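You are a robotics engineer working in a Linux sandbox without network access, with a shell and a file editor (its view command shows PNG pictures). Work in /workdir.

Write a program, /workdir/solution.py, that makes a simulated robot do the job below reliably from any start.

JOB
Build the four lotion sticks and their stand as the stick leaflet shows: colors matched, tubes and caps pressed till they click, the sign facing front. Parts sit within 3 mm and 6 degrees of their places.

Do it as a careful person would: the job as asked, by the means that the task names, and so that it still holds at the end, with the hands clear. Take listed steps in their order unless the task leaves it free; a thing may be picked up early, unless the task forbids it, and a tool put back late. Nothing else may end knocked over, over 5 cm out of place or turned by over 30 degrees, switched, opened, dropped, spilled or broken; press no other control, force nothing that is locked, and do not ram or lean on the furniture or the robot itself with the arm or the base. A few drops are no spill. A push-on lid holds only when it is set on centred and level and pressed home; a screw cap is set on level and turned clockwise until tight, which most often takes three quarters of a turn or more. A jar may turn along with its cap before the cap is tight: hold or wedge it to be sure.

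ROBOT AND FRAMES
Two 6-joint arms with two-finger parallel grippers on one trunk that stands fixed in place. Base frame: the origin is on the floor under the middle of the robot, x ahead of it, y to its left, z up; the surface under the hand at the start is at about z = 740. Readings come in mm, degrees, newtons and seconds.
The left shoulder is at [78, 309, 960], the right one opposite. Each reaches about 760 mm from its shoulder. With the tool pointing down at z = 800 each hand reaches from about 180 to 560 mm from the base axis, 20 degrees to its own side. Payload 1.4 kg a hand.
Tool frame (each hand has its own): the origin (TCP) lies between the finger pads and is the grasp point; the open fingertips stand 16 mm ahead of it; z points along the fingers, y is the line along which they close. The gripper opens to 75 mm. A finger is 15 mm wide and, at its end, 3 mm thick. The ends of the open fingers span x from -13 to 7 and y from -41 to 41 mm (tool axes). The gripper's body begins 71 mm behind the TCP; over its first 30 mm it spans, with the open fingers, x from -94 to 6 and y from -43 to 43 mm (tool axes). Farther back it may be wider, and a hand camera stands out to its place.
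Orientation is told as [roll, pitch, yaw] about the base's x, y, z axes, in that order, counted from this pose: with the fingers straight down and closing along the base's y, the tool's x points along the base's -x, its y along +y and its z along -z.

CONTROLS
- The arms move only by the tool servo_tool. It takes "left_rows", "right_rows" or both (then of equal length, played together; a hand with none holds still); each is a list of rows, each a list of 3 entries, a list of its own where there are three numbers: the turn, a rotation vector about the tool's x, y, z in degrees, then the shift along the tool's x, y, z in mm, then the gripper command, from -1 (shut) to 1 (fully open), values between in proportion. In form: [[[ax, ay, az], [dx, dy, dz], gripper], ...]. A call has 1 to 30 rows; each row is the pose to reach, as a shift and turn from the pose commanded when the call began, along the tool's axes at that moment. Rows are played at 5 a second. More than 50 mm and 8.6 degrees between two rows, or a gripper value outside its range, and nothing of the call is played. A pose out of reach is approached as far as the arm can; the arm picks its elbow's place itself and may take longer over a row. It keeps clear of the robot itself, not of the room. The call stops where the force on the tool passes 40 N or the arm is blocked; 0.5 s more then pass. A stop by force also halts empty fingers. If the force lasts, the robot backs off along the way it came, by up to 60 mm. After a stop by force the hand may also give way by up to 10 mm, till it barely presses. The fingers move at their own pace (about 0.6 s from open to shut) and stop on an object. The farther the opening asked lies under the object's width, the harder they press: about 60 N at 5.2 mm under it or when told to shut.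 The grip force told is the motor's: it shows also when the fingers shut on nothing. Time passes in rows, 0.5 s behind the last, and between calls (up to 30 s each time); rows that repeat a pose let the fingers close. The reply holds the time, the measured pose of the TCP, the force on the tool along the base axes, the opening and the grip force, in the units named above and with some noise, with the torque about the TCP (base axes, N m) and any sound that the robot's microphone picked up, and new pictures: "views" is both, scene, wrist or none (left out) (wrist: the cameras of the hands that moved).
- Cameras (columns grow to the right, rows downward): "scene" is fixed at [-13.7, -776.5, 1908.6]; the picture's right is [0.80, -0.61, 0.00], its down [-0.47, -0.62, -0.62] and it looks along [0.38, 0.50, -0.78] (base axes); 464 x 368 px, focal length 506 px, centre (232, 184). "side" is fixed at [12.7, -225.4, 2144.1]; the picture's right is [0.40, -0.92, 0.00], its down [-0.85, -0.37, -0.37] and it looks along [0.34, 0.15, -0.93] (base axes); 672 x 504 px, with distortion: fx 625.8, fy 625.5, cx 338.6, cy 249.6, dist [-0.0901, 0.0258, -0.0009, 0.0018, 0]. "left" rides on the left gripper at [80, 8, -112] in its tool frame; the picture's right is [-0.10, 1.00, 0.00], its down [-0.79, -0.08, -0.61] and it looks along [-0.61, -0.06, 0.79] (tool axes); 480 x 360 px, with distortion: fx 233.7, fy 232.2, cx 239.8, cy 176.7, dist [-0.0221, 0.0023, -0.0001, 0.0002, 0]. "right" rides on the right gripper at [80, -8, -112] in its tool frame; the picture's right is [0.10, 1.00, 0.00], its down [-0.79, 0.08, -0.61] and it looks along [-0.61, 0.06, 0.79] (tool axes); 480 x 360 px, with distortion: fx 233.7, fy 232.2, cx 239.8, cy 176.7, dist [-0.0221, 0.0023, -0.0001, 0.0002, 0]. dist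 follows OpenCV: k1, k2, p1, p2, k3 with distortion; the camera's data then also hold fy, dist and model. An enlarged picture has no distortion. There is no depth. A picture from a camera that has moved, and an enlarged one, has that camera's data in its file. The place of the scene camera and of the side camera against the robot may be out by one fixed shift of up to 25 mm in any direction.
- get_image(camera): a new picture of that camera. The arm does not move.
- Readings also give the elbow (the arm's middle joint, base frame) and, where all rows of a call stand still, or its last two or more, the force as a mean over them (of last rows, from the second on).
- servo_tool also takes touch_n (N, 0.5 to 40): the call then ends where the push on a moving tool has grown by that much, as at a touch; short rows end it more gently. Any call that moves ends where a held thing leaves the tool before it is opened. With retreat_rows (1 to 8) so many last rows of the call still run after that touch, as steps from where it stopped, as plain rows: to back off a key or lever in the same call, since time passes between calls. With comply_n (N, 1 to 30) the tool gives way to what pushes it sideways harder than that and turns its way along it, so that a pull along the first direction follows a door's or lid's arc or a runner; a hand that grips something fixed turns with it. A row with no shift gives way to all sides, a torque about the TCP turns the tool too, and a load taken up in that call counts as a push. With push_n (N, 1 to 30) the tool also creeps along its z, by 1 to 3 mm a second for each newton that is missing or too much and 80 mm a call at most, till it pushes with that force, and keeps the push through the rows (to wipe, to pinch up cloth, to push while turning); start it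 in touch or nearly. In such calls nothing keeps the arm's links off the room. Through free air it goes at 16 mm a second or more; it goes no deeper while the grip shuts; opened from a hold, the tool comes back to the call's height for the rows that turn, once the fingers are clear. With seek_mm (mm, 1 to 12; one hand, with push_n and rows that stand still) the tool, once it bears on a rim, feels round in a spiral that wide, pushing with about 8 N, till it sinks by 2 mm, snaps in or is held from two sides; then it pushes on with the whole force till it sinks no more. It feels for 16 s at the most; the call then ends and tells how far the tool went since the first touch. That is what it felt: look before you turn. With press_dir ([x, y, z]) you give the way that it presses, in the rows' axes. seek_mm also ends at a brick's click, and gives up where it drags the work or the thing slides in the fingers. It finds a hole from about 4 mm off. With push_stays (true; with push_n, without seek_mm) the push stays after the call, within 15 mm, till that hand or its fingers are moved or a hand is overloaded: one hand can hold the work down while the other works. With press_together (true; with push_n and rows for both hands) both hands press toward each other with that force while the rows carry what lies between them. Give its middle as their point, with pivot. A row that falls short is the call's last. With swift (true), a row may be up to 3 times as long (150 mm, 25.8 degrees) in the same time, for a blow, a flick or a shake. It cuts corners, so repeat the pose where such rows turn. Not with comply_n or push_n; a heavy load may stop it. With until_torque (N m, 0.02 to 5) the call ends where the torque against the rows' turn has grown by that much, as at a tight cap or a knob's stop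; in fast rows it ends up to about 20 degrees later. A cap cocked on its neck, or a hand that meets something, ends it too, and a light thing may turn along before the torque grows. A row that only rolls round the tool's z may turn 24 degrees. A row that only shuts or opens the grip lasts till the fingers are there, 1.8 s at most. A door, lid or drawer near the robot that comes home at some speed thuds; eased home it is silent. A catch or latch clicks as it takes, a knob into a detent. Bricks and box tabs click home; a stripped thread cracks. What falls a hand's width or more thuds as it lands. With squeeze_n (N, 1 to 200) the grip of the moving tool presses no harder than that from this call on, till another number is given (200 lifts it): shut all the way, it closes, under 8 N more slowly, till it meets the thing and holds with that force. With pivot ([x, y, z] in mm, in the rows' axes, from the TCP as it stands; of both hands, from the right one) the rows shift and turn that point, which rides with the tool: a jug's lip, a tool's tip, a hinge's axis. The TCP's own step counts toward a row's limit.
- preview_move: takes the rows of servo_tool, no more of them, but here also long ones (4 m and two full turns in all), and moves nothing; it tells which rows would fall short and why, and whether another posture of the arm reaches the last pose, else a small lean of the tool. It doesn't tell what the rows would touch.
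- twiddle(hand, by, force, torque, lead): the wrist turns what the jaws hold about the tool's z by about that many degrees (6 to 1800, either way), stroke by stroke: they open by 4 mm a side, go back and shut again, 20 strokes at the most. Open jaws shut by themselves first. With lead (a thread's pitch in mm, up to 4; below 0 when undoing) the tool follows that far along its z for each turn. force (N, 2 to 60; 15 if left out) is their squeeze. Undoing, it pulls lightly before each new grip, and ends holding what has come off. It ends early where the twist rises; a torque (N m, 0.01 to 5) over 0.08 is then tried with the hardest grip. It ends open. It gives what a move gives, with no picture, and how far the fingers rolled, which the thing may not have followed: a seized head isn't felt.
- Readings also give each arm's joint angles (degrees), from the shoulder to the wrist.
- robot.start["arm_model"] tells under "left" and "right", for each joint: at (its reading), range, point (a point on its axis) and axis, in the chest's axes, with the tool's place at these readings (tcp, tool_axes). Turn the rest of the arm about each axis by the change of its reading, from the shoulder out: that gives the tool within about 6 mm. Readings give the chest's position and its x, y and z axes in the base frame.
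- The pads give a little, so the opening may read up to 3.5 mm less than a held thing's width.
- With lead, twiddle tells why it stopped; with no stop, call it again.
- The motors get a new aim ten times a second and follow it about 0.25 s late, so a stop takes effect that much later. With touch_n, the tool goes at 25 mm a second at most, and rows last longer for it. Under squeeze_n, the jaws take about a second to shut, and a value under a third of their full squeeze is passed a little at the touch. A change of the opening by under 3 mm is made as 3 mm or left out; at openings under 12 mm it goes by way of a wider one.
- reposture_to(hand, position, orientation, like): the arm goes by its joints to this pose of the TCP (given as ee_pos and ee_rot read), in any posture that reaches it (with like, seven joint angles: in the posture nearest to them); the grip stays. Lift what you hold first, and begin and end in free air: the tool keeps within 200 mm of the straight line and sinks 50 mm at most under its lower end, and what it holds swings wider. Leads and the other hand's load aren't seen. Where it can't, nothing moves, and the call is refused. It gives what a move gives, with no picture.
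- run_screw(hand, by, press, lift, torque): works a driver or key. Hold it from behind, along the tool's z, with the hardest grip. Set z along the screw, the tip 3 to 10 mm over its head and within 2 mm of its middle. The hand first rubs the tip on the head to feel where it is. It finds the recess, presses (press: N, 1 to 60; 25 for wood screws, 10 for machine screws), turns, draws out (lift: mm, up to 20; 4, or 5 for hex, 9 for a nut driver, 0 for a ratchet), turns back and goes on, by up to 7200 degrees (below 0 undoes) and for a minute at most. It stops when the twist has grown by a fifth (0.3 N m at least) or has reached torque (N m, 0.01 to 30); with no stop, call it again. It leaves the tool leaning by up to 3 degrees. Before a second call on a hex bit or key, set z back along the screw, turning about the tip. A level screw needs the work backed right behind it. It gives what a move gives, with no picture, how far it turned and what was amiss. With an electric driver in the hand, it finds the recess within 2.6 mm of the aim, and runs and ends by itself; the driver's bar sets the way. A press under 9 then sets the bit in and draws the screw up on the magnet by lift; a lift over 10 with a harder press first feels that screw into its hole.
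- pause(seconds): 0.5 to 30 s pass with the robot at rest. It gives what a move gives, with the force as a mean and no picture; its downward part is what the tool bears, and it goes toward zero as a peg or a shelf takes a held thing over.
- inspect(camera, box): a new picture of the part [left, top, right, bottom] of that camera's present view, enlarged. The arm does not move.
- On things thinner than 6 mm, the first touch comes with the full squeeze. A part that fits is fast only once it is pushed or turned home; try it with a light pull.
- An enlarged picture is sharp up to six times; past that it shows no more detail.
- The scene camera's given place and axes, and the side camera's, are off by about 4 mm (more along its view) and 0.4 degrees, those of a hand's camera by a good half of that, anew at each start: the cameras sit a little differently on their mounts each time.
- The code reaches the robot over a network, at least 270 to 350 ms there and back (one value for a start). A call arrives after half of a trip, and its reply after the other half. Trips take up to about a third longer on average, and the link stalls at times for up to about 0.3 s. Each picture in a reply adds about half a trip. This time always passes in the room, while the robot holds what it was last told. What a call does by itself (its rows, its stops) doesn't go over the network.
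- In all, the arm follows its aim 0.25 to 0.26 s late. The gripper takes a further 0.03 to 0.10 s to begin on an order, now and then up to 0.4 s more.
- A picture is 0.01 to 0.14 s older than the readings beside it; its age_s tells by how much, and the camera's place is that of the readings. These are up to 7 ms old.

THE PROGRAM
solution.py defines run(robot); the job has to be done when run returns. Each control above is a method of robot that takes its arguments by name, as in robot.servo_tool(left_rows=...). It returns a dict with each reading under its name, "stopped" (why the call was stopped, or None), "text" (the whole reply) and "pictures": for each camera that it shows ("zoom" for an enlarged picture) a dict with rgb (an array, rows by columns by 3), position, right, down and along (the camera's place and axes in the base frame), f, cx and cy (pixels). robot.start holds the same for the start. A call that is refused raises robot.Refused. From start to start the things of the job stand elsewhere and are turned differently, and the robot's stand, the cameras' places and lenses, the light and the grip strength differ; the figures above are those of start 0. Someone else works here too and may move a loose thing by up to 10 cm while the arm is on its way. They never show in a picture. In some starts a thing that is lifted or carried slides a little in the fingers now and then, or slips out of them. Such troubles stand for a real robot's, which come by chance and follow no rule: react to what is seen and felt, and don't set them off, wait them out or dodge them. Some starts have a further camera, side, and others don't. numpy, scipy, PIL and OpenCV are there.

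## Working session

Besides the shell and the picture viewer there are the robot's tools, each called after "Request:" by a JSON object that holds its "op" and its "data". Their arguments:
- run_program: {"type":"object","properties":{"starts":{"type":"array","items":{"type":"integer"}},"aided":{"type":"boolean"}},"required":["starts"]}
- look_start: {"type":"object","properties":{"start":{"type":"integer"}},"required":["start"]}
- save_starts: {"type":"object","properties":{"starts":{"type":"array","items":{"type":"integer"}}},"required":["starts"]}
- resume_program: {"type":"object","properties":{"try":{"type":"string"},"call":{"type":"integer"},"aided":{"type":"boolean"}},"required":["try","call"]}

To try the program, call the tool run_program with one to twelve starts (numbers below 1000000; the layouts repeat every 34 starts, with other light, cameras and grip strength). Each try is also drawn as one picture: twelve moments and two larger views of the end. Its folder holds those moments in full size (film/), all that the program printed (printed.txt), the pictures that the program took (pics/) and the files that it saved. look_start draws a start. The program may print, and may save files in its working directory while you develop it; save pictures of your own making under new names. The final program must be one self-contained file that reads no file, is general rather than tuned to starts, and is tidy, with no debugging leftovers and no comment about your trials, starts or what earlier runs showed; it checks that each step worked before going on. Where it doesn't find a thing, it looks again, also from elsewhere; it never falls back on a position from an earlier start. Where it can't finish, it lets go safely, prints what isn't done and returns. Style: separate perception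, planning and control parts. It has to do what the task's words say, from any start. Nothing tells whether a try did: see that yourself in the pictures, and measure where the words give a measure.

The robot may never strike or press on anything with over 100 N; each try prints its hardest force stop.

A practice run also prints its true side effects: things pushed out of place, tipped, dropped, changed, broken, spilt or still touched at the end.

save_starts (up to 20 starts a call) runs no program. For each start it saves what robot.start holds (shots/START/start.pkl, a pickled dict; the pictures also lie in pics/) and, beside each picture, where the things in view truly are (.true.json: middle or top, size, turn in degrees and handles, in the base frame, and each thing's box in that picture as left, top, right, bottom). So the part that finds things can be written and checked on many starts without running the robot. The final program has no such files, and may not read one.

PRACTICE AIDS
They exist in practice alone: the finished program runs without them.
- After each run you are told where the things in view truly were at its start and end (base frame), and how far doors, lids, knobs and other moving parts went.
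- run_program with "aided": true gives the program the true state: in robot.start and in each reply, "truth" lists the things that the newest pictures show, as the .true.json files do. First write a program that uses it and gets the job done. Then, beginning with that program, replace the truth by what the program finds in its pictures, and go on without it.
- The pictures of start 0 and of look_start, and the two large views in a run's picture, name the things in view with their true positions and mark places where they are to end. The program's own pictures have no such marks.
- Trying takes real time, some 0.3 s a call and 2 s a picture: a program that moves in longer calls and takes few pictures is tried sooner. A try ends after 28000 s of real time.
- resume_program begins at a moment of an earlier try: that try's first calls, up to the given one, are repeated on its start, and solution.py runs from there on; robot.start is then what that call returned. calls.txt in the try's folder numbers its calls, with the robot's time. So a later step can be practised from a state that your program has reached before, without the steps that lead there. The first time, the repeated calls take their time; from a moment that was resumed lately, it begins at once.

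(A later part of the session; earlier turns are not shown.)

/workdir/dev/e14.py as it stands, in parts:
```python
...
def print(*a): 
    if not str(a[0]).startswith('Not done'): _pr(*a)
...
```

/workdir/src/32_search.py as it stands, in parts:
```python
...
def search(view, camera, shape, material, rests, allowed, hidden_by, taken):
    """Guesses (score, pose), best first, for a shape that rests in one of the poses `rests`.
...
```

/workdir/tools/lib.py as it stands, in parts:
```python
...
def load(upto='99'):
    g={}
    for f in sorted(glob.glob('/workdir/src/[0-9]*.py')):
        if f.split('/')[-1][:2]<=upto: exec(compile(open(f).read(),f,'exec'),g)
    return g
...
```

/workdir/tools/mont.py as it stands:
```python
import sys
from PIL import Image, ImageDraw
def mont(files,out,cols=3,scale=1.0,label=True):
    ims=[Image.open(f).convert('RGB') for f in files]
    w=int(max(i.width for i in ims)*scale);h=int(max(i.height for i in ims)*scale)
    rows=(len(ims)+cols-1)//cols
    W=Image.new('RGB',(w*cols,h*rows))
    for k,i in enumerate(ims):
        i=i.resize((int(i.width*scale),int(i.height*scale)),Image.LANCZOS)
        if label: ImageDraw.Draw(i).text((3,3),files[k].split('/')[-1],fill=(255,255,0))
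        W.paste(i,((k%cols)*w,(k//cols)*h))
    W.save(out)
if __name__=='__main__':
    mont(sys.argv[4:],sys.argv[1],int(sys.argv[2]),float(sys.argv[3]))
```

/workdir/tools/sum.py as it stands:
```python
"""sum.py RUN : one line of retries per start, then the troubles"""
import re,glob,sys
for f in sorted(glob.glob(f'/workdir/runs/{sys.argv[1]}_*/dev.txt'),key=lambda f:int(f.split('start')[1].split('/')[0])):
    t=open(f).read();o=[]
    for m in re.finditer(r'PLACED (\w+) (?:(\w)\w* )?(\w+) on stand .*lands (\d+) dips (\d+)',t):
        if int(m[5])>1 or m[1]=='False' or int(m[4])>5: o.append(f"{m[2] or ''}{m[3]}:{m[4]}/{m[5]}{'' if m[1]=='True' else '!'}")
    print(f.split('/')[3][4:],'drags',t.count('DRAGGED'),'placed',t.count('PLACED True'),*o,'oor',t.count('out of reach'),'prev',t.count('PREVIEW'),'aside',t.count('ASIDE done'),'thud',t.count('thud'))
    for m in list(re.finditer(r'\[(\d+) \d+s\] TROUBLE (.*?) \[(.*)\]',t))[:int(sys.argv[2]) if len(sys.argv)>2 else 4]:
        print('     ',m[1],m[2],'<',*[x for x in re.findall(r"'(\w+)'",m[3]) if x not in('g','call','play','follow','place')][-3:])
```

Request:
{"op": "run_program", "data": {"starts": [102,103,104,105,106,107]}}

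```text
start 102: the program ran to its end; ended at 1304 s after 851 calls; force stops 0; side effects: none; picture: runs/055_start102/film.png
truly, at the start (base frame, mm): counter stand middle [567.0, -139.0, 755.0], turned -89.0 degrees; purple twist dial middle [489.0, 224.0, 772.0], turned -92.0 degrees; purple balm refill middle [556.0, -540.0, 774.0], turned -95.0 degrees; green twist dial middle [492.0, 356.0, 772.0], turned -92.0 degrees; green balm refill middle [567.0, -408.0, 774.0], turned -95.0 degrees; orange twist dial middle [487.0, 158.0, 772.0], turned -92.0 degrees; orange balm refill middle [562.0, -474.0, 774.0], turned -95.0 degrees; blue twist dial middle [491.0, 290.0, 772.0], turned -92.0 degrees; blue balm refill middle [573.0, -343.0, 774.0], turned -95.0 degrees; slotted post middle [661.0, 303.0, 820.0], turned -92.0 degrees; slotted post middle [658.0, 203.0, 820.0], turned -92.0 degrees; wooden sign middle [659.0, -449.0, 775.0], turned -95.0 degrees; purple tube middle [566.0, 288.0, 771.0], turned -92.0 degrees; purple cap middle [498.0, -336.0, 760.0], turned -95.0 degrees; green tube middle [562.0, 156.0, 771.0], turned -92.0 degrees; green cap middle [487.0, -468.0, 760.0], turned -95.0 degrees
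truly, at the end (base frame, mm): counter stand middle [291.0, -23.0, 755.0], turned -90.0 degrees; purple twist dial middle [280.0, 65.0, 790.0], turned -124.0 degrees; purple balm refill middle [280.0, 65.0, 817.0], turned -1.0 degrees; green twist dial middle [280.0, 7.0, 790.0], turned -153.0 degrees; green balm refill middle [280.0, 7.0, 817.0], turned -19.0 degrees; orange twist dial middle [280.0, -52.0, 790.0], turned -136.0 degrees; orange balm refill middle [280.0, -52.0, 817.0], turned -33.0 degrees; blue twist dial middle [280.0, -109.0, 790.0], turned -155.0 degrees; blue balm refill middle [279.0, -109.0, 817.0], turned -46.0 degrees; slotted post middle [326.0, -123.0, 826.0], turned 90.0 degrees; slotted post middle [326.0, 78.0, 826.0], turned -90.0 degrees; wooden sign middle [326.0, -23.0, 881.0], turned -90.0 degrees; purple tube middle [280.0, 65.0, 807.0], turned -92.0 degrees; purple cap middle [280.0, 65.0, 838.0], turned -35.0 degrees; green tube middle [280.0, 7.0, 807.0], turned -94.0 degrees; green cap middle [280.0, 7.0, 838.0], turned -34.0 degrees
All parts are in place.
851 calls 1304s cpu 181

start 103: the program ran to its end; ended at 1210 s after 835 calls; force stops 0; side effects: none; picture: runs/055_start103/film.png
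truly, at the start (base frame, mm): counter stand middle [534.0, -133.0, 755.0], turned -173.0 degrees; purple twist dial middle [443.0, 148.0, 772.0], turned -96.0 degrees; purple balm refill middle [543.0, -500.0, 774.0], turned -98.0 degrees; green twist dial middle [457.0, 279.0, 772.0], turned -96.0 degrees; green balm refill middle [562.0, -369.0, 774.0], turned -98.0 degrees; orange twist dial middle [436.0, 82.0, 772.0], turned -96.0 degrees; orange balm refill middle [552.0, -434.0, 774.0], turned -98.0 degrees; blue twist dial middle [450.0, 213.0, 772.0], turned -96.0 degrees; blue balm refill middle [571.0, -304.0, 774.0], turned -98.0 degrees; slotted post middle [621.0, 212.0, 820.0], turned -96.0 degrees; slotted post middle [610.0, 112.0, 820.0], turned -96.0 degrees; wooden sign middle [651.0, -415.0, 775.0], turned -98.0 degrees; purple tube middle [525.0, 205.0, 771.0], turned -96.0 degrees; purple cap middle [497.0, -293.0, 760.0], turned -98.0 degrees; green tube middle [510.0, 74.0, 771.0], turned -96.0 degrees; green cap middle [478.0, -423.0, 760.0], turned -98.0 degrees
truly, at the end (base frame, mm): counter stand middle [291.0, -18.0, 755.0], turned -90.0 degrees; purple twist dial middle [279.0, 69.0, 790.0], turned -125.0 degrees; purple balm refill middle [279.0, 68.0, 817.0], turned -23.0 degrees; green twist dial middle [279.0, 11.0, 790.0], turned -157.0 degrees; green balm refill middle [279.0, 11.0, 817.0], turned -40.0 degrees; orange twist dial middle [279.0, -47.0, 790.0], turned -126.0 degrees; orange balm refill middle [279.0, -47.0, 817.0], turned -35.0 degrees; blue twist dial middle [280.0, -104.0, 790.0], turned -140.0 degrees; blue balm refill middle [280.0, -105.0, 817.0], turned -45.0 degrees; slotted post middle [325.0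, 83.0, 826.0], turned -89.0 degrees; slotted post middle [326.0, -117.0, 826.0], turned 91.0 degrees; wooden sign middle [325.0, -18.0, 881.0], turned -90.0 degrees; purple tube middle [279.0, 69.0, 807.0], turned -90.0 degrees; purple cap middle [279.0, 69.0, 838.0], turned -38.0 degrees; green tube middle [279.0, 11.0, 807.0], turned -90.0 degrees; green cap middle [279.0, 11.0, 838.0], turned -22.0 degrees
All parts are in place.
835 calls 1210s cpu 168

start 104: the program ran to its end; ended at 1244 s after 871 calls; force stops 0; side effects: none; picture: runs/055_start104/film.png
truly, at the start (base frame, mm): counter stand middle [544.0, -1.0, 755.0], turned -83.0 degrees; purple twist dial middle [442.0, 318.0, 772.0], turned -90.0 degrees; purple balm refill middle [502.0, -409.0, 774.0], turned -89.0 degrees; green twist dial middle [443.0, 450.0, 772.0], turned -90.0 degrees; green balm refill middle [501.0, -277.0, 774.0], turned -89.0 degrees; orange twist dial middle [442.0, 252.0, 772.0], turned -90.0 degrees; orange balm refill middle [502.0, -343.0, 774.0], turned -89.0 degrees; blue twist dial middle [443.0, 384.0, 772.0], turned -90.0 degrees; blue balm refill middle [500.0, -211.0, 774.0], turned -89.0 degrees; slotted post middle [613.0, 400.0, 820.0], turned -90.0 degrees; slotted post middle [612.0, 300.0, 820.0], turned -90.0 degrees; wooden sign middle [596.0, -309.0, 775.0], turned -89.0 degrees; purple tube middle [518.0, 384.0, 771.0], turned -90.0 degrees; purple cap middle [425.0, -212.0, 760.0], turned -89.0 degrees; green tube middle [517.0, 252.0, 771.0], turned -90.0 degrees; green cap middle [427.0, -344.0, 760.0], turned -89.0 degrees
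truly, at the end (base frame, mm): counter stand middle [290.0, -15.0, 755.0], turned -88.0 degrees; purple twist dial middle [276.0, 72.0, 790.0], turned -137.0 degrees; purple balm refill middle [275.0, 72.0, 817.0], turned -18.0 degrees; green twist dial middle [277.0, 14.0, 790.0], turned -164.0 degrees; green balm refill middle [278.0, 14.0, 817.0], turned -25.0 degrees; orange twist dial middle [279.0, -44.0, 790.0], turned -149.0 degrees; orange balm refill middle [279.0, -44.0, 817.0], turned -42.0 degrees; blue twist dial middle [281.0, -102.0, 790.0], turned -165.0 degrees; blue balm refill middle [282.0, -102.0, 817.0], turned -58.0 degrees; slotted post middle [328.0, -114.0, 826.0], turned 93.0 degrees; slotted post middle [322.0, 86.0, 826.0], turned -88.0 degrees; wooden sign middle [324.0, -14.0, 881.0], turned -88.0 degrees; purple tube middle [276.0, 72.0, 807.0], turned -88.0 degrees; purple cap middle [276.0, 72.0, 838.0], turned -42.0 degrees; green tube middle [277.0, 14.0, 807.0], turned -90.0 degrees; green cap middle [277.0, 14.0, 838.0], turned -15.0 degrees
All parts are in place.
871 calls 1244s cpu 179

start 105: the program ran to its end; ended at 1341 s after 892 calls; force stops 0; side effects: none; picture: runs/055_start105/film.png
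truly, at the start (base frame, mm): counter stand middle [501.0, -13.0, 755.0], turned 17.0 degrees; purple twist dial middle [439.0, 271.0, 772.0], turned -94.0 degrees; purple balm refill middle [545.0, -428.0, 774.0], turned -88.0 degrees; green twist dial middle [448.0, 402.0, 772.0], turned -94.0 degrees; green balm refill middle [539.0, -297.0, 774.0], turned -88.0 degrees; orange twist dial middle [435.0, 205.0, 772.0], turned -94.0 degrees; orange balm refill middle [542.0, -363.0, 774.0], turned -88.0 degrees; blue twist dial middle [444.0, 336.0, 772.0], turned -94.0 degrees; blue balm refill middle [537.0, -231.0, 774.0], turned -88.0 degrees; slotted post middle [614.0, 343.0, 820.0], turned -94.0 degrees; slotted post middle [608.0, 243.0, 820.0], turned -94.0 degrees; wooden sign middle [636.0, -326.0, 775.0], turned -88.0 degrees; purple tube middle [518.0, 332.0, 771.0], turned -94.0 degrees; purple cap middle [462.0, -234.0, 760.0], turned -88.0 degrees; green tube middle [510.0, 200.0, 771.0], turned -94.0 degrees; green cap middle [467.0, -366.0, 760.0], turned -88.0 degrees
truly, at the end (base frame, mm): counter stand middle [297.0, -17.0, 755.0], turned -93.0 degrees; purple twist dial middle [289.0, 71.0, 790.0], turned -139.0 degrees; purple balm refill middle [290.0, 72.0, 817.0], turned -19.0 degrees; green twist dial middle [287.0, 13.0, 790.0], turned -154.0 degrees; green balm refill middle [287.0, 13.0, 817.0], turned -29.0 degrees; orange twist dial middle [284.0, -45.0, 790.0], turned -140.0 degrees; orange balm refill middle [284.0, -45.0, 817.0], turned -22.0 degrees; blue twist dial middle [281.0, -102.0, 790.0], turned -156.0 degrees; blue balm refill middle [281.0, -102.0, 817.0], turned -64.0 degrees; slotted post middle [337.0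, 82.0, 826.0], turned -93.0 degrees; slotted post middle [328.0, -118.0, 826.0], turned 87.0 degrees; wooden sign middle [332.0, -18.0, 881.0], turned -92.0 degrees; purple tube middle [289.0, 71.0, 807.0], turned -89.0 degrees; purple cap middle [289.0, 71.0, 838.0], turned -45.0 degrees; green tube middle [287.0, 13.0, 807.0], turned 175.0 degrees; green cap middle [287.0, 13.0, 838.0], turned -16.0 degrees
the green tube isn't where it was
All parts are in place.
892 calls 1341s cpu 179

start 106: the program ran to its end; ended at 1152 s after 810 calls; force stops 0; side effects: none; picture: runs/055_start106/film.png
truly, at the start (base frame, mm): counter stand middle [484.0, 14.0, 755.0], turned -56.0 degrees; purple twist dial middle [467.0, 298.0, 772.0], turned -91.0 degrees; purple balm refill middle [547.0, -434.0, 774.0], turned -89.0 degrees; green twist dial middle [470.0, 430.0, 772.0], turned -91.0 degrees; green balm refill middle [544.0, -302.0, 774.0], turned -89.0 degrees; orange twist dial middle [465.0, 233.0, 772.0], turned -91.0 degrees; orange balm refill middle [545.0, -368.0, 774.0], turned -89.0 degrees; blue twist dial middle [469.0, 364.0, 772.0], turned -91.0 degrees; blue balm refill middle [542.0, -236.0, 774.0], turned -89.0 degrees; slotted post middle [639.0, 377.0, 820.0], turned -91.0 degrees; slotted post middle [636.0, 277.0, 820.0], turned -91.0 degrees; wooden sign middle [640.0, -333.0, 775.0], turned -89.0 degrees; purple tube middle [544.0, 363.0, 771.0], turned -91.0 degrees; purple cap middle [467.0, -238.0, 760.0], turned -89.0 degrees; green tube middle [540.0, 231.0, 771.0], turned -91.0 degrees; green cap middle [470.0, -370.0, 760.0], turned -89.0 degrees
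truly, at the end (base frame, mm): counter stand middle [285.0, -17.0, 755.0], turned -92.0 degrees; purple twist dial middle [276.0, 71.0, 790.0], turned -139.0 degrees; purple balm refill middle [276.0, 71.0, 817.0], turned -25.0 degrees; green twist dial middle [273.0, 13.0, 790.0], turned -150.0 degrees; green balm refill middle [273.0, 13.0, 817.0], turned -24.0 degrees; orange twist dial middle [272.0, -46.0, 790.0], turned -135.0 degrees; orange balm refill middle [272.0, -46.0, 817.0], turned -45.0 degrees; blue twist dial middle [271.0, -103.0, 790.0], turned -168.0 degrees; blue balm refill middle [271.0, -102.0, 817.0], turned -60.0 degrees; slotted post middle [317.0, -118.0, 826.0], turned 88.0 degrees; slotted post middle [323.0, 82.0, 826.0], turned -92.0 degrees; wooden sign middle [320.0, -19.0, 881.0], turned -92.0 degrees; purple tube middle [276.0, 71.0, 807.0], turned -93.0 degrees; purple cap middle [276.0, 71.0, 838.0], turned -45.0 degrees; green tube middle [273.0, 13.0, 807.0], turned -92.0 degrees; green cap middle [273.0, 13.0, 838.0], turned -16.0 degrees
All parts are in place.
810 calls 1152s cpu 177

start 107: the program ran to its end; ended at 1239 s after 859 calls; force stops 0; side effects: none; picture: runs/055_start107/film.png
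truly, at the start (base frame, mm): counter stand middle [555.0, -49.0, 755.0], turned -95.0 degrees; purple twist dial middle [470.0, 242.0, 772.0], turned -71.0 degrees; purple balm refill middle [491.0, -462.0, 774.0], turned -100.0 degrees; green twist dial middle [426.0, 366.0, 772.0], turned -71.0 degrees; green balm refill middle [514.0, -332.0, 774.0], turned -100.0 degrees; orange twist dial middle [492.0, 180.0, 772.0], turned -71.0 degrees; orange balm refill middle [502.0, -397.0, 774.0], turned -100.0 degrees; blue twist dial middle [448.0, 304.0, 772.0], turned -71.0 degrees; blue balm refill middle [525.0, -267.0, 774.0], turned -100.0 degrees; slotted post middle [602.0, 377.0, 820.0], turned -71.0 degrees; slotted post middle [636.0, 283.0, 820.0], turned -71.0 degrees; wooden sign middle [602.0, -381.0, 775.0], turned -100.0 degrees; purple tube middle [518.0, 329.0, 771.0], turned -71.0 degrees; purple cap middle [451.0, -254.0, 760.0], turned -100.0 degrees; green tube middle [562.0, 205.0, 771.0], turned -71.0 degrees; green cap middle [428.0, -384.0, 760.0], turned -100.0 degrees
truly, at the end (base frame, mm): counter stand middle [294.0, -30.0, 755.0], turned -95.0 degrees; purple twist dial middle [290.0, 58.0, 790.0], turned -122.0 degrees; purple balm refill middle [290.0, 59.0, 817.0], turned -29.0 degrees; green twist dial middle [286.0, 0.0, 790.0], turned -134.0 degrees; green balm refill middle [285.0, 0.0, 817.0], turned -44.0 degrees; orange twist dial middle [280.0, -58.0, 790.0], turned -119.0 degrees; orange balm refill middle [280.0, -58.0, 817.0], turned -45.0 degrees; blue twist dial middle [276.0, -115.0, 790.0], turned -135.0 degrees; blue balm refill middle [276.0, -115.0, 817.0], turned -59.0 degrees; slotted post middle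 [321.0, -132.0, 826.0], turned 85.0 degrees; slotted post middle [338.0, 67.0, 826.0], turned -94.0 degrees; wooden sign middle [329.0, -33.0, 881.0], turned -94.0 degrees; purple tube middle [290.0, 58.0, 807.0], turned -94.0 degrees; purple cap middle [290.0, 58.0, 838.0], turned -43.0 degrees; green tube middle [286.0, 0.0, 807.0], turned -94.0 degrees; green cap middle [286.0, 0.0, 838.0], turned -28.0 degrees
All parts are in place.
859 calls 1239s cpu 175
```

```bash
cd /workdir && python3 tools/sum.py 055 3; grep -h "push_n=5 " runs/055_*/dev.txt | cut -c1-130; ls pics dev | head -60 | tr '\n' ' '; python3 -c "
import json,glob
f=sorted(glob.glob('shots/0/pics/*scene*.true.json'))[0];d=json.load(open(f))
print(type(d), d.keys() if isinstance(d,dict) else '')
L=d if isinstance(d,list) else d.get('things',d)
for t in L:
    if 'tube' in str(t) or 'place' in str(t)[:60]: print(str(t)[:420])
" | head -8; grep -ril leaf runs/00[0-9]*/printed.txt | head -3; ls runs/001*/ runs/002*/ | head -30 | tr '\n' ' '
```

```text
start102 drags 1 placed 19 spost:2/1! oor 0 prev 0 aside 0 thud 0
start103 drags 2 placed 19 spost:3/1! oor 0 prev 0 aside 0 thud 0
start104 drags 1 placed 19 gcap:2/2 fpost:3/2 spost:4/1! oor 0 prev 0 aside 0 thud 0
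start105 drags 2 placed 19 prefill:6/1 ocap:4/2 spost:2/1! oor 0 prev 0 aside 0 thud 0
      231 the green tube isn't where it was < assemble take approach
start106 drags 1 placed 19 spost:2/1! oor 0 prev 0 aside 0 thud 0
start107 drags 1 placed 19 spost:8/2! oor 0 prev 0 aside 0 thud 0
[60 72s]   R n=9 [0. 0. 0.] push_n=5 err [ -1.9  -0.6 -10.5] at [ 557.5 -142.9  774.5] F [4.6 1.5 6.2] w 51.9 0.0 
[61 69s]   R n=9 [0. 0. 0.] push_n=5 err [ 0.  -0.4 -5.2] at [499.4 -94.7 774.9] F [-4.7 -1.5  7.2] w 52.0 0.1 
[83 108s]   L n=9 [0. 0. 0.] push_n=5 err [ 0.8 -0.7 -4.4] at [256.6  44.4 776.7] F [ 0.6 -1.2  6.9] w 52.0 0.1 
[66 74s]   L n=9 [0. 0. 0.] push_n=5 err [-0.4  0.  -4.8] at [522.6  53.2 777.8] F [ 4.  -2.1  7.1] w 52.0 0.0 
[57 70s]   R n=9 [0. 0. 0.] push_n=5 err [-0.3 -0.9 -5.2] at [497.  -30.8 775.5] F [3.8 2.8 5.9] w 51.8 0.1 
[72 96s]   R n=9 [0. 0. 0.] push_n=5 err [-0.9 -0.4 -4.4] at [346.9 -27.9 776.2] F [-2.1 -2.4  7.5] w 52.4 0.1 
[60 66s]   R n=9 [0. 0. 0.] push_n=5 err [ 0.7  0.5 -2.9] at [483.3   9.  777.6] F [3.4 2.1 7.2] w 51.9 0.2 
[62 70s]   R n=9 [0. 0. 0.] push_n=5 err [-0.2 -1.2 -5.8] at [517.2 -74.1 775.4] F [1.9 1.5 8.8] w 52.0 0.1 
dev: base0.py e1.py e10.py e11.py e12.py e13.py e14.py e2.py e3.py e4.py e5.py e6.py e7.py e8.py e9.py hooks.py job.py x.py x_drag.py  pics: <class 'dict'> dict_keys(['time_s', 'things'])
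{'name': 'purple tube', 'centre': [566.0, 288.0, 771.0], 'size': [30.0, 30.0, 52.0], 'yaw': -92.0, 'tilt': 0, 'foot_top_z': [745.0, 797.0], 'box': [168, 108, 178, 125]}
{'name': 'green tube', 'centre': [562.0, 156.0, 771.0], 'size': [30.0, 30.0, 52.0], 'yaw': -92.0, 'tilt': 0, 'foot_top_z': [745.0, 797.0]}
runs/002_start4/printed.txt
runs/002_start4/: calls.txt dials.png film film.png leaf.png leaf_a.png leaf_b.png leaf_c.png leaf_d.png pics posts.png printed.txt sign.png solution.py stand.png trayL.png trayR.png ls: cannot access 'runs/001*/': No such file or directory
```

```bash
cd /workdir/runs/002_start4 && python3 -c "
from PIL import Image
for f in ['leaf','leaf_a','leaf_b','leaf_c','leaf_d']: print(f,Image.open(f+'.png').size)"; python3 ../../tools/mont.py /tmp/m.png 2 1.3 leaf_a.png leaf_b.png leaf_c.png leaf_d.png
```

```text
leaf (672, 506)
leaf_a (672, 506)
leaf_b (672, 506)
leaf_c (672, 506)
leaf_d (672, 506)
```

View /tmp/m.png

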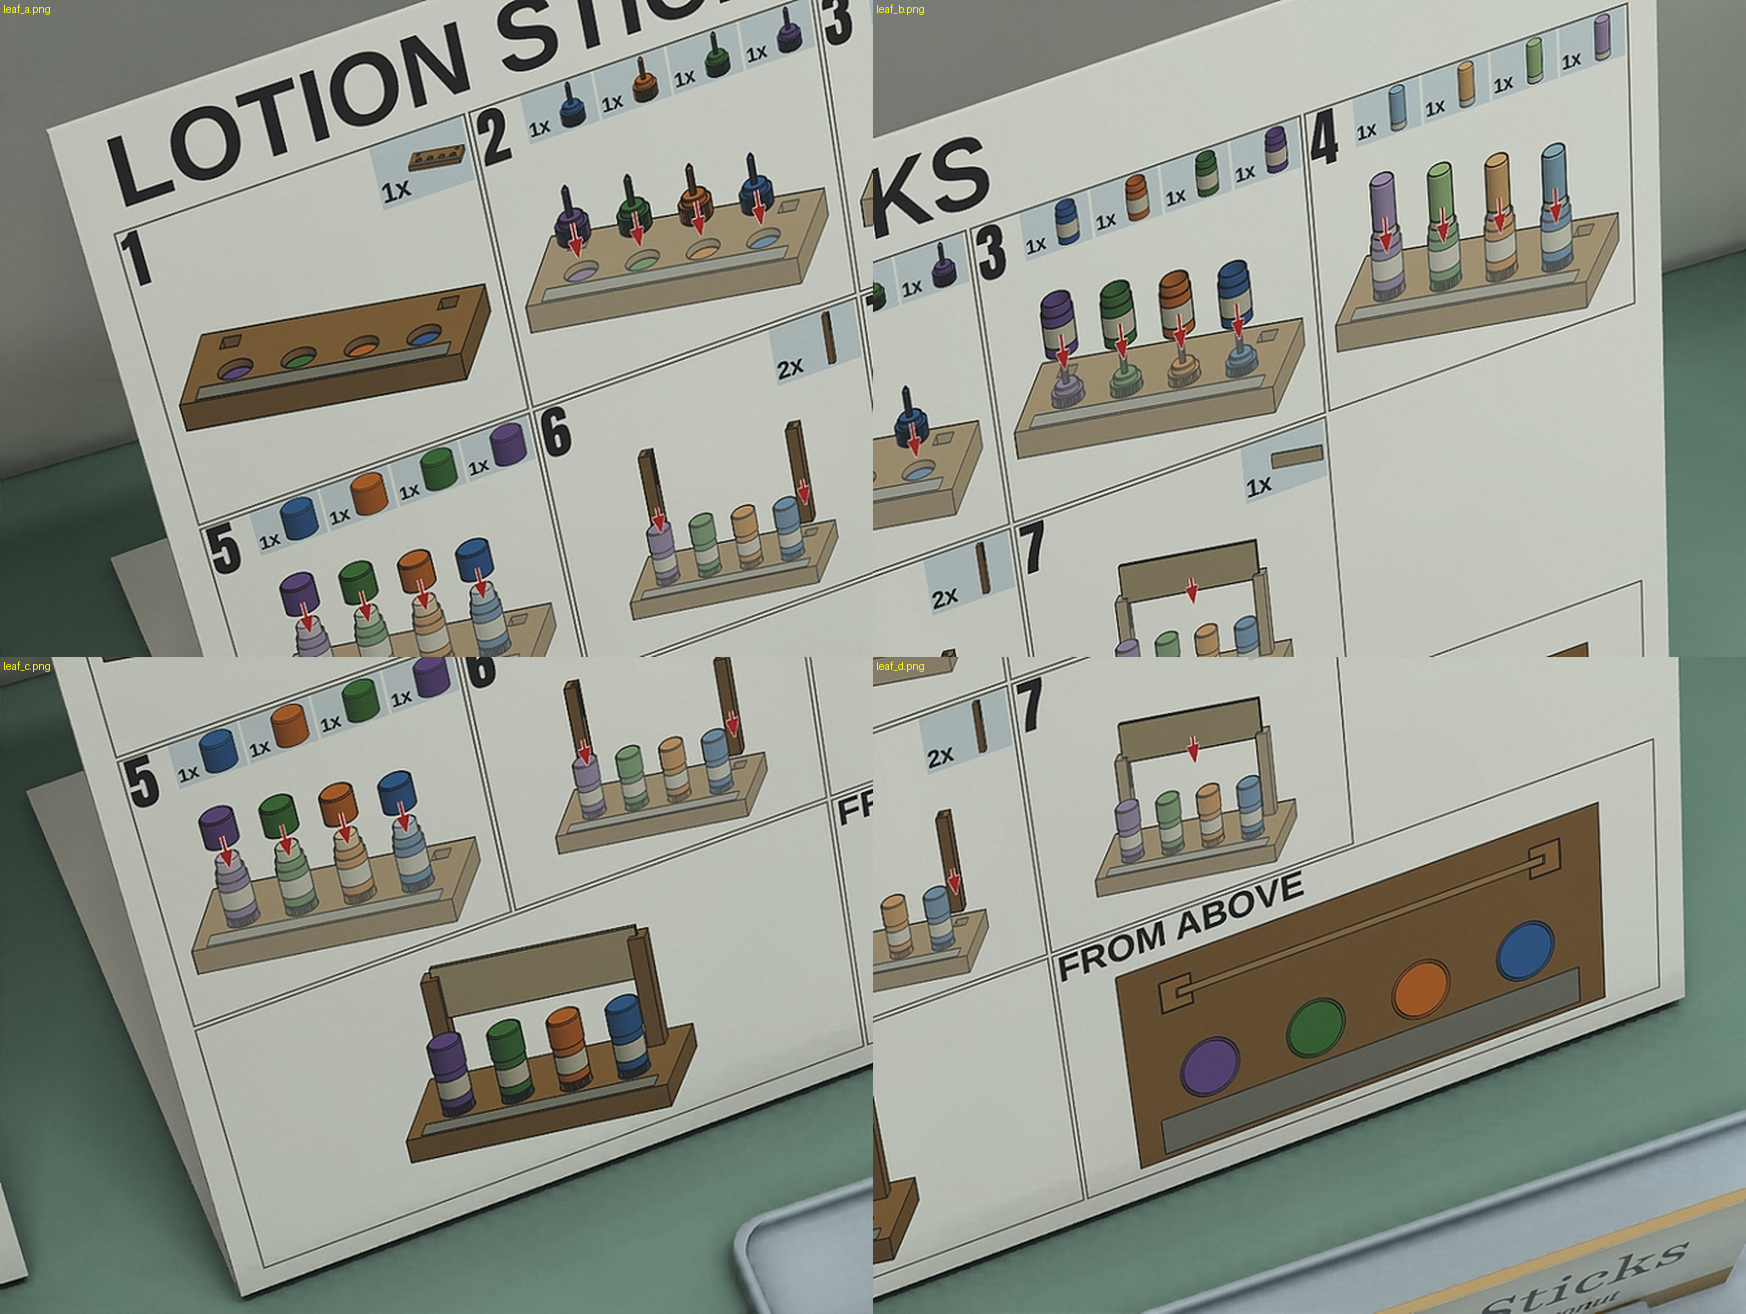

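Request:
{"op": "run_program", "data": {"starts": [108,109,110,111,112,113]}}

```text
start 108: the program ran to its end; ended at 1321 s after 855 calls; force stops 0; side effects: none; picture: runs/056_start108/film.png
truly, at the start (base frame, mm): counter stand middle [488.0, -65.0, 755.0], turned -85.0 degrees; purple twist dial middle [490.0, 216.0, 772.0], turned -85.0 degrees; purple balm refill middle [564.0, -514.0, 774.0], turned -82.0 degrees; green twist dial middle [478.0, 348.0, 772.0], turned -85.0 degrees; green balm refill middle [547.0, -383.0, 774.0], turned -82.0 degrees; orange twist dial middle [496.0, 151.0, 772.0], turned -85.0 degrees; orange balm refill middle [555.0, -449.0, 774.0], turned -82.0 degrees; blue twist dial middle [484.0, 282.0, 772.0], turned -85.0 degrees; blue balm refill middle [538.0, -318.0, 774.0], turned -82.0 degrees; slotted post middle [652.0, 315.0, 820.0], turned -85.0 degrees; slotted post middle [661.0, 215.0, 820.0], turned -85.0 degrees; wooden sign middle [645.0, -403.0, 775.0], turned -82.0 degrees; purple tube middle [559.0, 289.0, 771.0], turned -85.0 degrees; purple cap middle [463.0, -328.0, 760.0], turned -82.0 degrees; green tube middle [571.0, 158.0, 771.0], turned -85.0 degrees; green cap middle [481.0, -459.0, 760.0], turned -82.0 degrees
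truly, at the end (base frame, mm): counter stand middle [300.0, -18.0, 755.0], turned -90.0 degrees; purple twist dial middle [288.0, 69.0, 790.0], turned -120.0 degrees; purple balm refill middle [288.0, 70.0, 817.0], turned 1.0 degrees; green twist dial middle [288.0, 11.0, 790.0], turned -141.0 degrees; green balm refill middle [288.0, 11.0, 817.0], turned -8.0 degrees; orange twist dial middle [289.0, -47.0, 790.0], turned -128.0 degrees; orange balm refill middle [288.0, -47.0, 817.0], turned -19.0 degrees; blue twist dial middle [289.0, -104.0, 790.0], turned -140.0 degrees; blue balm refill middle [289.0, -104.0, 817.0], turned -35.0 degrees; slotted post middle [336.0, -118.0, 826.0], turned 92.0 degrees; slotted post middle [334.0, 82.0, 826.0], turned -89.0 degrees; wooden sign middle [335.0, -18.0, 881.0], turned -89.0 degrees; purple tube middle [288.0, 69.0, 807.0], turned -88.0 degrees; purple cap middle [288.0, 69.0, 838.0], turned -21.0 degrees; green tube middle [288.0, 11.0, 807.0], turned -85.0 degrees; green cap middle [288.0, 11.0, 838.0], turned -7.0 degrees
All parts are in place.
855 calls 1320s cpu 170

start 109: the program ran to its end; ended at 1273 s after 872 calls; force stops 0; side effects: none; picture: runs/056_start109/film.png
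truly, at the start (base frame, mm): counter stand middle [460.0, -145.0, 755.0], turned -58.0 degrees; purple twist dial middle [432.0, 131.0, 772.0], turned -85.0 degrees; purple balm refill middle [516.0, -552.0, 774.0], turned -89.0 degrees; green twist dial middle [421.0, 263.0, 772.0], turned -85.0 degrees; green balm refill middle [513.0, -420.0, 774.0], turned -89.0 degrees; orange twist dial middle [437.0, 65.0, 772.0], turned -85.0 degrees; orange balm refill middle [514.0, -486.0, 774.0], turned -89.0 degrees; blue twist dial middle [426.0, 197.0, 772.0], turned -85.0 degrees; blue balm refill middle [512.0, -354.0, 774.0], turned -89.0 degrees; slotted post middle [594.0, 228.0, 820.0], turned -85.0 degrees; slotted post middle [602.0, 128.0, 820.0], turned -85.0 degrees; wooden sign middle [609.0, -451.0, 775.0], turned -89.0 degrees; purple tube middle [501.0, 203.0, 771.0], turned -85.0 degrees; purple cap middle [437.0, -355.0, 760.0], turned -89.0 degrees; green tube middle [512.0, 72.0, 771.0], turned -85.0 degrees; green cap middle [439.0, -487.0, 760.0], turned -89.0 degrees
truly, at the end (base frame, mm): counter stand middle [293.0, -19.0, 755.0], turned -90.0 degrees; purple balm refill middle [283.0, 68.0, 817.0], turned 1.0 degrees; green twist dial middle [282.0, 11.0, 790.0], turned -145.0 degrees; green balm refill middle [282.0, 10.0, 817.0], turned -17.0 degrees; orange twist dial middle [282.0, -48.0, 790.0], turned -114.0 degrees; orange balm refill middle [282.0, -48.0, 817.0], turned -25.0 degrees; blue twist dial middle [282.0, -105.0, 790.0], turned -130.0 degrees; slotted post middle [329.0, 81.0, 826.0], turned -89.0 degrees; slotted post middle [329.0, -119.0, 826.0], turned 91.0 degrees; wooden sign middle [328.0, -18.0, 881.0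], turned -90.0 degrees; purple tube middle [282.0, 69.0, 807.0], turned -90.0 degrees; purple cap middle [282.0, 69.0, 838.0], turned -14.0 degrees; green tube middle [282.0, 11.0, 807.0], turned -89.0 degrees; green cap middle [282.0, 11.0, 838.0], turned 3.0 degrees; orange tube middle [282.0, -48.0, 807.0], turned -90.0 degrees; orange cap middle [282.0, -48.0, 838.0], turned -28.0 degrees
All parts are in place.
872 calls 1273s cpu 194

start 110: the program ran to its end; ended at 1356 s after 858 calls; force stops 0; side effects: none; picture: runs/056_start110/film.png
truly, at the start (base frame, mm): counter stand middle [512.0, -122.0, 755.0], turned -112.0 degrees; purple twist dial middle [448.0, 189.0, 772.0], turned -86.0 degrees; purple balm refill middle [568.0, -536.0, 774.0], turned -89.0 degrees; green twist dial middle [440.0, 321.0, 772.0], turned -86.0 degrees; green balm refill middle [564.0, -404.0, 774.0], turned -89.0 degrees; orange twist dial middle [453.0, 123.0, 772.0], turned -86.0 degrees; orange balm refill middle [566.0, -470.0, 774.0], turned -89.0 degrees; blue twist dial middle [444.0, 255.0, 772.0], turned -86.0 degrees; blue balm refill middle [562.0, -338.0, 774.0], turned -89.0 degrees; slotted post middle [613.0, 283.0, 820.0], turned -86.0 degrees; slotted post middle [619.0, 183.0, 820.0], turned -86.0 degrees; wooden sign middle [660.0, -434.0, 775.0], turned -89.0 degrees; purple tube middle [519.0, 260.0, 771.0], turned -86.0 degrees; purple cap middle [487.0, -340.0, 760.0], turned -89.0 degrees; green tube middle [528.0, 128.0, 771.0], turned -86.0 degrees; green cap middle [491.0, -472.0, 760.0], turned -89.0 degrees
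truly, at the end (base frame, mm): counter stand middle [291.0, -23.0, 755.0], turned -90.0 degrees; purple twist dial middle [280.0, 64.0, 790.0], turned -117.0 degrees; purple balm refill middle [280.0, 64.0, 817.0], turned 0.0 degrees; green twist dial middle [280.0, 6.0, 790.0], turned -146.0 degrees; green balm refill middle [280.0, 6.0, 817.0], turned -29.0 degrees; orange twist dial middle [280.0, -52.0, 790.0], turned -118.0 degrees; orange balm refill middle [280.0, -52.0, 817.0], turned -26.0 degrees; blue twist dial middle [280.0, -111.0, 790.0], turned -146.0 degrees; blue balm refill middle [281.0, -111.0, 817.0], turned -26.0 degrees; slotted post middle [327.0, -123.0, 826.0], turned 91.0 degrees; slotted post middle [326.0, 77.0, 826.0], turned -89.0 degrees; wooden sign middle [326.0, -23.0, 881.0], turned -90.0 degrees; purple tube middle [280.0, 64.0, 807.0], turned -91.0 degrees; purple cap middle [280.0, 64.0, 838.0], turned -29.0 degrees; green tube middle [280.0, 6.0, 807.0], turned -90.0 degrees; green cap middle [280.0, 6.0, 838.0], turned -14.0 degrees
the stand isn't where it was
All parts are in place.
858 calls 1356s cpu 208

start 111: the program ran to its end; ended at 1271 s after 833 calls; force stops 0; side effects: none; picture: runs/056_start111/film.png
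truly, at the start (base frame, mm): counter stand middle [512.0, 11.0, 755.0], turned -94.0 degrees; purple twist dial middle [436.0, 331.0, 772.0], turned -101.0 degrees; purple balm refill middle [538.0, -393.0, 774.0], turned -93.0 degrees; green twist dial middle [462.0, 460.0, 772.0], turned -101.0 degrees; green balm refill middle [544.0, -261.0, 774.0], turned -93.0 degrees; orange twist dial middle [423.0, 266.0, 772.0], turned -101.0 degrees; orange balm refill middle [541.0, -327.0, 774.0], turned -93.0 degrees; blue twist dial middle [449.0, 396.0, 772.0], turned -101.0 degrees; blue balm refill middle [547.0, -195.0, 774.0], turned -93.0 degrees; slotted post middle [619.0, 379.0, 820.0], turned -101.0 degrees; slotted post middle [599.0, 281.0, 820.0], turned -101.0 degrees; wooden sign middle [637.0, -298.0, 775.0], turned -93.0 degrees; purple tube middle [522.0, 381.0, 771.0], turned -101.0 degrees; purple cap middle [472.0, -192.0, 760.0], turned -93.0 degrees; green tube middle [496.0, 251.0, 771.0], turned -101.0 degrees; green cap middle [466.0, -324.0, 760.0], turned -93.0 degrees
truly, at the end (base frame, mm): counter stand middle [303.0, 4.0, 755.0], turned -90.0 degrees; purple twist dial middle [292.0, 91.0, 790.0], turned -146.0 degrees; purple balm refill middle [293.0, 91.0, 817.0], turned -18.0 degrees; green twist dial middle [292.0, 33.0, 790.0], turned -162.0 degrees; green balm refill middle [292.0, 33.0, 817.0], turned -40.0 degrees; orange twist dial middle [291.0, -25.0, 790.0], turned -167.0 degrees; orange balm refill middle [292.0, -25.0, 817.0], turned -52.0 degrees; blue twist dial middle [291.0, -83.0, 790.0], turned -175.0 degrees; blue balm refill middle [291.0, -83.0, 817.0], turned -69.0 degrees; slotted post middle [337.0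, -96.0, 826.0], turned 89.0 degrees; slotted post middle [339.0, 104.0, 826.0], turned -90.0 degrees; wooden sign middle [338.0, 4.0, 881.0], turned -90.0 degrees; purple tube middle [292.0, 91.0, 807.0], turned -89.0 degrees; purple cap middle [292.0, 91.0, 838.0], turned -47.0 degrees; green tube middle [292.0, 33.0, 807.0], turned -92.0 degrees; green cap middle [292.0, 33.0, 838.0], turned -33.0 degrees
All parts are in place.
833 calls 1271s cpu 181

start 112: the program ran to its end; ended at 1356 s after 906 calls; force stops 0; side effects: none; picture: runs/056_start112/film.png
truly, at the start (base frame, mm): counter stand middle [478.0, -74.0, 755.0], turned -95.0 degrees; purple twist dial middle [463.0, 203.0, 772.0], turned -86.0 degrees; purple balm refill middle [520.0, -493.0, 774.0], turned -94.0 degrees; green twist dial middle [455.0, 335.0, 772.0], turned -86.0 degrees; green balm refill middle [530.0, -361.0, 774.0], turned -94.0 degrees; orange twist dial middle [467.0, 137.0, 772.0], turned -86.0 degrees; orange balm refill middle [525.0, -427.0, 774.0], turned -94.0 degrees; blue twist dial middle [459.0, 269.0, 772.0], turned -86.0 degrees; blue balm refill middle [535.0, -295.0, 774.0], turned -94.0 degrees; slotted post middle [627.0, 296.0, 820.0], turned -86.0 degrees; slotted post middle [634.0, 196.0, 820.0], turned -86.0 degrees; wooden sign middle [622.0, -401.0, 775.0], turned -94.0 degrees; purple tube middle [534.0, 273.0, 771.0], turned -86.0 degrees; purple cap middle [460.0, -290.0, 760.0], turned -94.0 degrees; green tube middle [542.0, 142.0, 771.0], turned -86.0 degrees; green cap middle [450.0, -421.0, 760.0], turned -94.0 degrees
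truly, at the end (base frame, mm): counter stand middle [295.0, -28.0, 755.0], turned -89.0 degrees; purple twist dial middle [282.0, 59.0, 790.0], turned -114.0 degrees; purple balm refill middle [282.0, 59.0, 817.0], turned 1.0 degrees; green twist dial middle [283.0, 2.0, 790.0], turned -145.0 degrees; green balm refill middle [283.0, 2.0, 817.0], turned -34.0 degrees; orange twist dial middle [284.0, -56.0, 790.0], turned -132.0 degrees; orange balm refill middle [284.0, -57.0, 817.0], turned -26.0 degrees; blue twist dial middle [285.0, -114.0, 790.0], turned -145.0 degrees; blue balm refill middle [285.0, -114.0, 817.0], turned -48.0 degrees; slotted post middle [332.0, -127.0, 826.0], turned 92.0 degrees; slotted post middle [328.0, 74.0, 826.0], turned -88.0 degrees; wooden sign middle [330.0, -27.0, 881.0], turned -89.0 degrees; purple tube middle [282.0, 59.0, 807.0], turned -89.0 degrees; purple cap middle [282.0, 59.0, 838.0], turned -33.0 degrees; green tube middle [283.0, 2.0, 807.0], turned -90.0 degrees; green cap middle [283.0, 2.0, 838.0], turned -33.0 degrees
the sign is farther away than it seemed
All parts are in place.
906 calls 1356s cpu 222

start 113: the program ran to its end; ended at 1203 s after 808 calls; force stops 0; side effects: none; picture: runs/056_start113/film.png
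truly, at the start (base frame, mm): counter stand middle [479.0, -50.0, 755.0], turned -89.0 degrees; purple twist dial middle [474.0, 218.0, 772.0], turned -81.0 degrees; purple balm refill middle [553.0, -527.0, 774.0], turned -95.0 degrees; green twist dial middle [453.0, 348.0, 772.0], turned -81.0 degrees; green balm refill middle [564.0, -395.0, 774.0], turned -95.0 degrees; orange twist dial middle [484.0, 152.0, 772.0], turned -81.0 degrees; orange balm refill middle [558.0, -461.0, 774.0], turned -95.0 degrees; blue twist dial middle [463.0, 283.0, 772.0], turned -81.0 degrees; blue balm refill middle [570.0, -330.0, 774.0], turned -95.0 degrees; slotted post middle [629.0, 326.0, 820.0], turned -81.0 degrees; slotted post middle [644.0, 227.0, 820.0], turned -81.0 degrees; wooden sign middle [656.0, -437.0, 775.0], turned -95.0 degrees; purple tube middle [538.0, 294.0, 771.0], turned -81.0 degrees; purple cap middle [495.0, -323.0, 760.0], turned -95.0 degrees; green tube middle [558.0, 164.0, 771.0], turned -81.0 degrees; green cap middle [484.0, -455.0, 760.0], turned -95.0 degrees
truly, at the end (base frame, mm): counter stand middle [294.0, -27.0, 755.0], turned -89.0 degrees; purple twist dial middle [281.0, 61.0, 790.0], turned -114.0 degrees; purple balm refill middle [282.0, 60.0, 817.0], turned 11.0 degrees; green twist dial middle [282.0, 3.0, 790.0], turned -140.0 degrees; green balm refill middle [282.0, 3.0, 817.0], turned -21.0 degrees; orange twist dial middle [283.0, -56.0, 790.0], turned -127.0 degrees; orange balm refill middle [283.0, -56.0, 817.0], turned -33.0 degrees; blue twist dial middle [284.0, -113.0, 790.0], turned -139.0 degrees; blue balm refill middle [283.0, -113.0, 817.0], turned -55.0 degrees; slotted post middle [331.0,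 -126.0, 826.0], turned 92.0 degrees; slotted post middle [327.0, 74.0, 826.0], turned -89.0 degrees; wooden sign middle [328.0, -26.0, 881.0], turned -89.0 degrees; purple tube middle [281.0, 61.0, 807.0], turned -90.0 degrees; purple cap middle [281.0, 61.0, 838.0], turned -34.0 degrees; green tube middle [282.0, 3.0, 807.0], turned -89.0 degrees; green cap middle [282.0, 3.0, 838.0], turned -34.0 degrees
All parts are in place.
808 calls 1202s cpu 167
```

```bash
cd /workdir && python3 tools/sum.py 056 3
```

```text
start108 drags 1 placed 19 fpost:5/2 spost:3/1! oor 0 prev 0 aside 0 thud 0
start109 drags 1 placed 19 ocap:5/2 spost:5/1! oor 0 prev 0 aside 0 thud 0
start110 drags 1 placed 19 pcap:3/2 spost:2/1! oor 0 prev 0 aside 0 thud 0
      56 the stand isn't where it was < drag_stand approach
start111 drags 1 placed 19 spost:2/1! oor 0 prev 0 aside 0 thud 0
start112 drags 1 placed 19 gcap:6/3 ocap:6/4 fpost:3/2 spost:3/1! oor 0 prev 0 aside 0 thud 0
      840 the sign is farther away than it seemed < assemble take approach
start113 drags 1 placed 19 spost:2/1! oor 0 prev 0 aside 0 thud 0
```

```bash
cd /workdir && cat > tools/near.py <<'EOF'
"""near.py RUN.. : slides in the fingers, high forces, weak fits"""
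import re,glob,sys,numpy as np
for run in sys.argv[1:]:
  for f in sorted(glob.glob(f'/workdir/runs/{run}_*/dev.txt')):
    out=[];last=None;part=None;fmax=(0,'');unseen=0
    for l in open(f):
        if '=====' in l: part=' '.join(l.split('=====')[1].split()[:2]);last=None
        m=re.search(r'(?:held|grasp) \[([^]]*)\]',l)
        if m:
            g=np.array(m[1].split(),float)
            if last is not None and np.linalg.norm(g-last)>4.5: out.append(f"{part}@{l.split()[0][1:]} {np.round(g-last)}")
            last=g
        m=re.search(r' F \[([^]]*)\] w',l)
        if m and 'push_n' not in l:
            F=np.linalg.norm(np.array(m[1].split(),float))
            if F>fmax[0]: fmax=(round(F),f"{part}@{l.split()[0][1:]}")
    print(f.split('/')[3][4:],'Fmax',*fmax,'|',*out[:5])
EOF
python3 tools/near.py 051 052 055 056
```

```text
start76 Fmax 10 first post@609 | first post@641 [ 17.   0. -10.] first post@644 [-13.   0.   8.]
start77 Fmax 10 None@64 |
start78 Fmax 10 sign right@781 |
start79 Fmax 13 orange cap@573 |
start80 Fmax 10 sign right@842 |
start81 Fmax 10 sign right@834 | first post@722 [ 6.  0. -5.]
start82 Fmax 10 second post@675 | first post@645 [ 3.  0. -3.]
start83 Fmax 22 second post@717 | sign right@822 [ 6.  0. -3.]
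start84 Fmax 9 green cap@587 | second post@783 [ 8.  0. -7.]
start85 Fmax 13 orange cap@614 |
start86 Fmax 12 second post@751 |
start87 Fmax 14 orange cap@648 | sign right@898 [ 5.  0. -3.]
start102 Fmax 11 second post@696 | first post@667 [ 5.  0. -4.] first post@679 [ 9. -0. -8.] first post@682 [-5. -0.  5.]
start103 Fmax 10 None@68 |
start104 Fmax 11 green cap@536 |
start105 Fmax 13 orange cap@610 |
start106 Fmax 10 None@61 | first post@647 [ 4.  0. -4.] second post@676 [ 8.  0. -5.] second post@731 [-2.  0. 14.]
start107 Fmax 10 sign right@808 | second post@729 [-5. -1. -1.] sign right@826 [-6.  0. -2.]
start108 Fmax 10 purple refill@335 | first post@660 [ 4.  0. -4.]
start109 Fmax 13 orange cap@582 |
start110 Fmax 12 sign right@805 |
start111 Fmax 10 None@70 |
start112 Fmax 15 green cap@533 | first post@726 [ 17.   0. -11.]
start113 Fmax 10 sign right@765 | first post@655 [ 7.  0. -6.]
```

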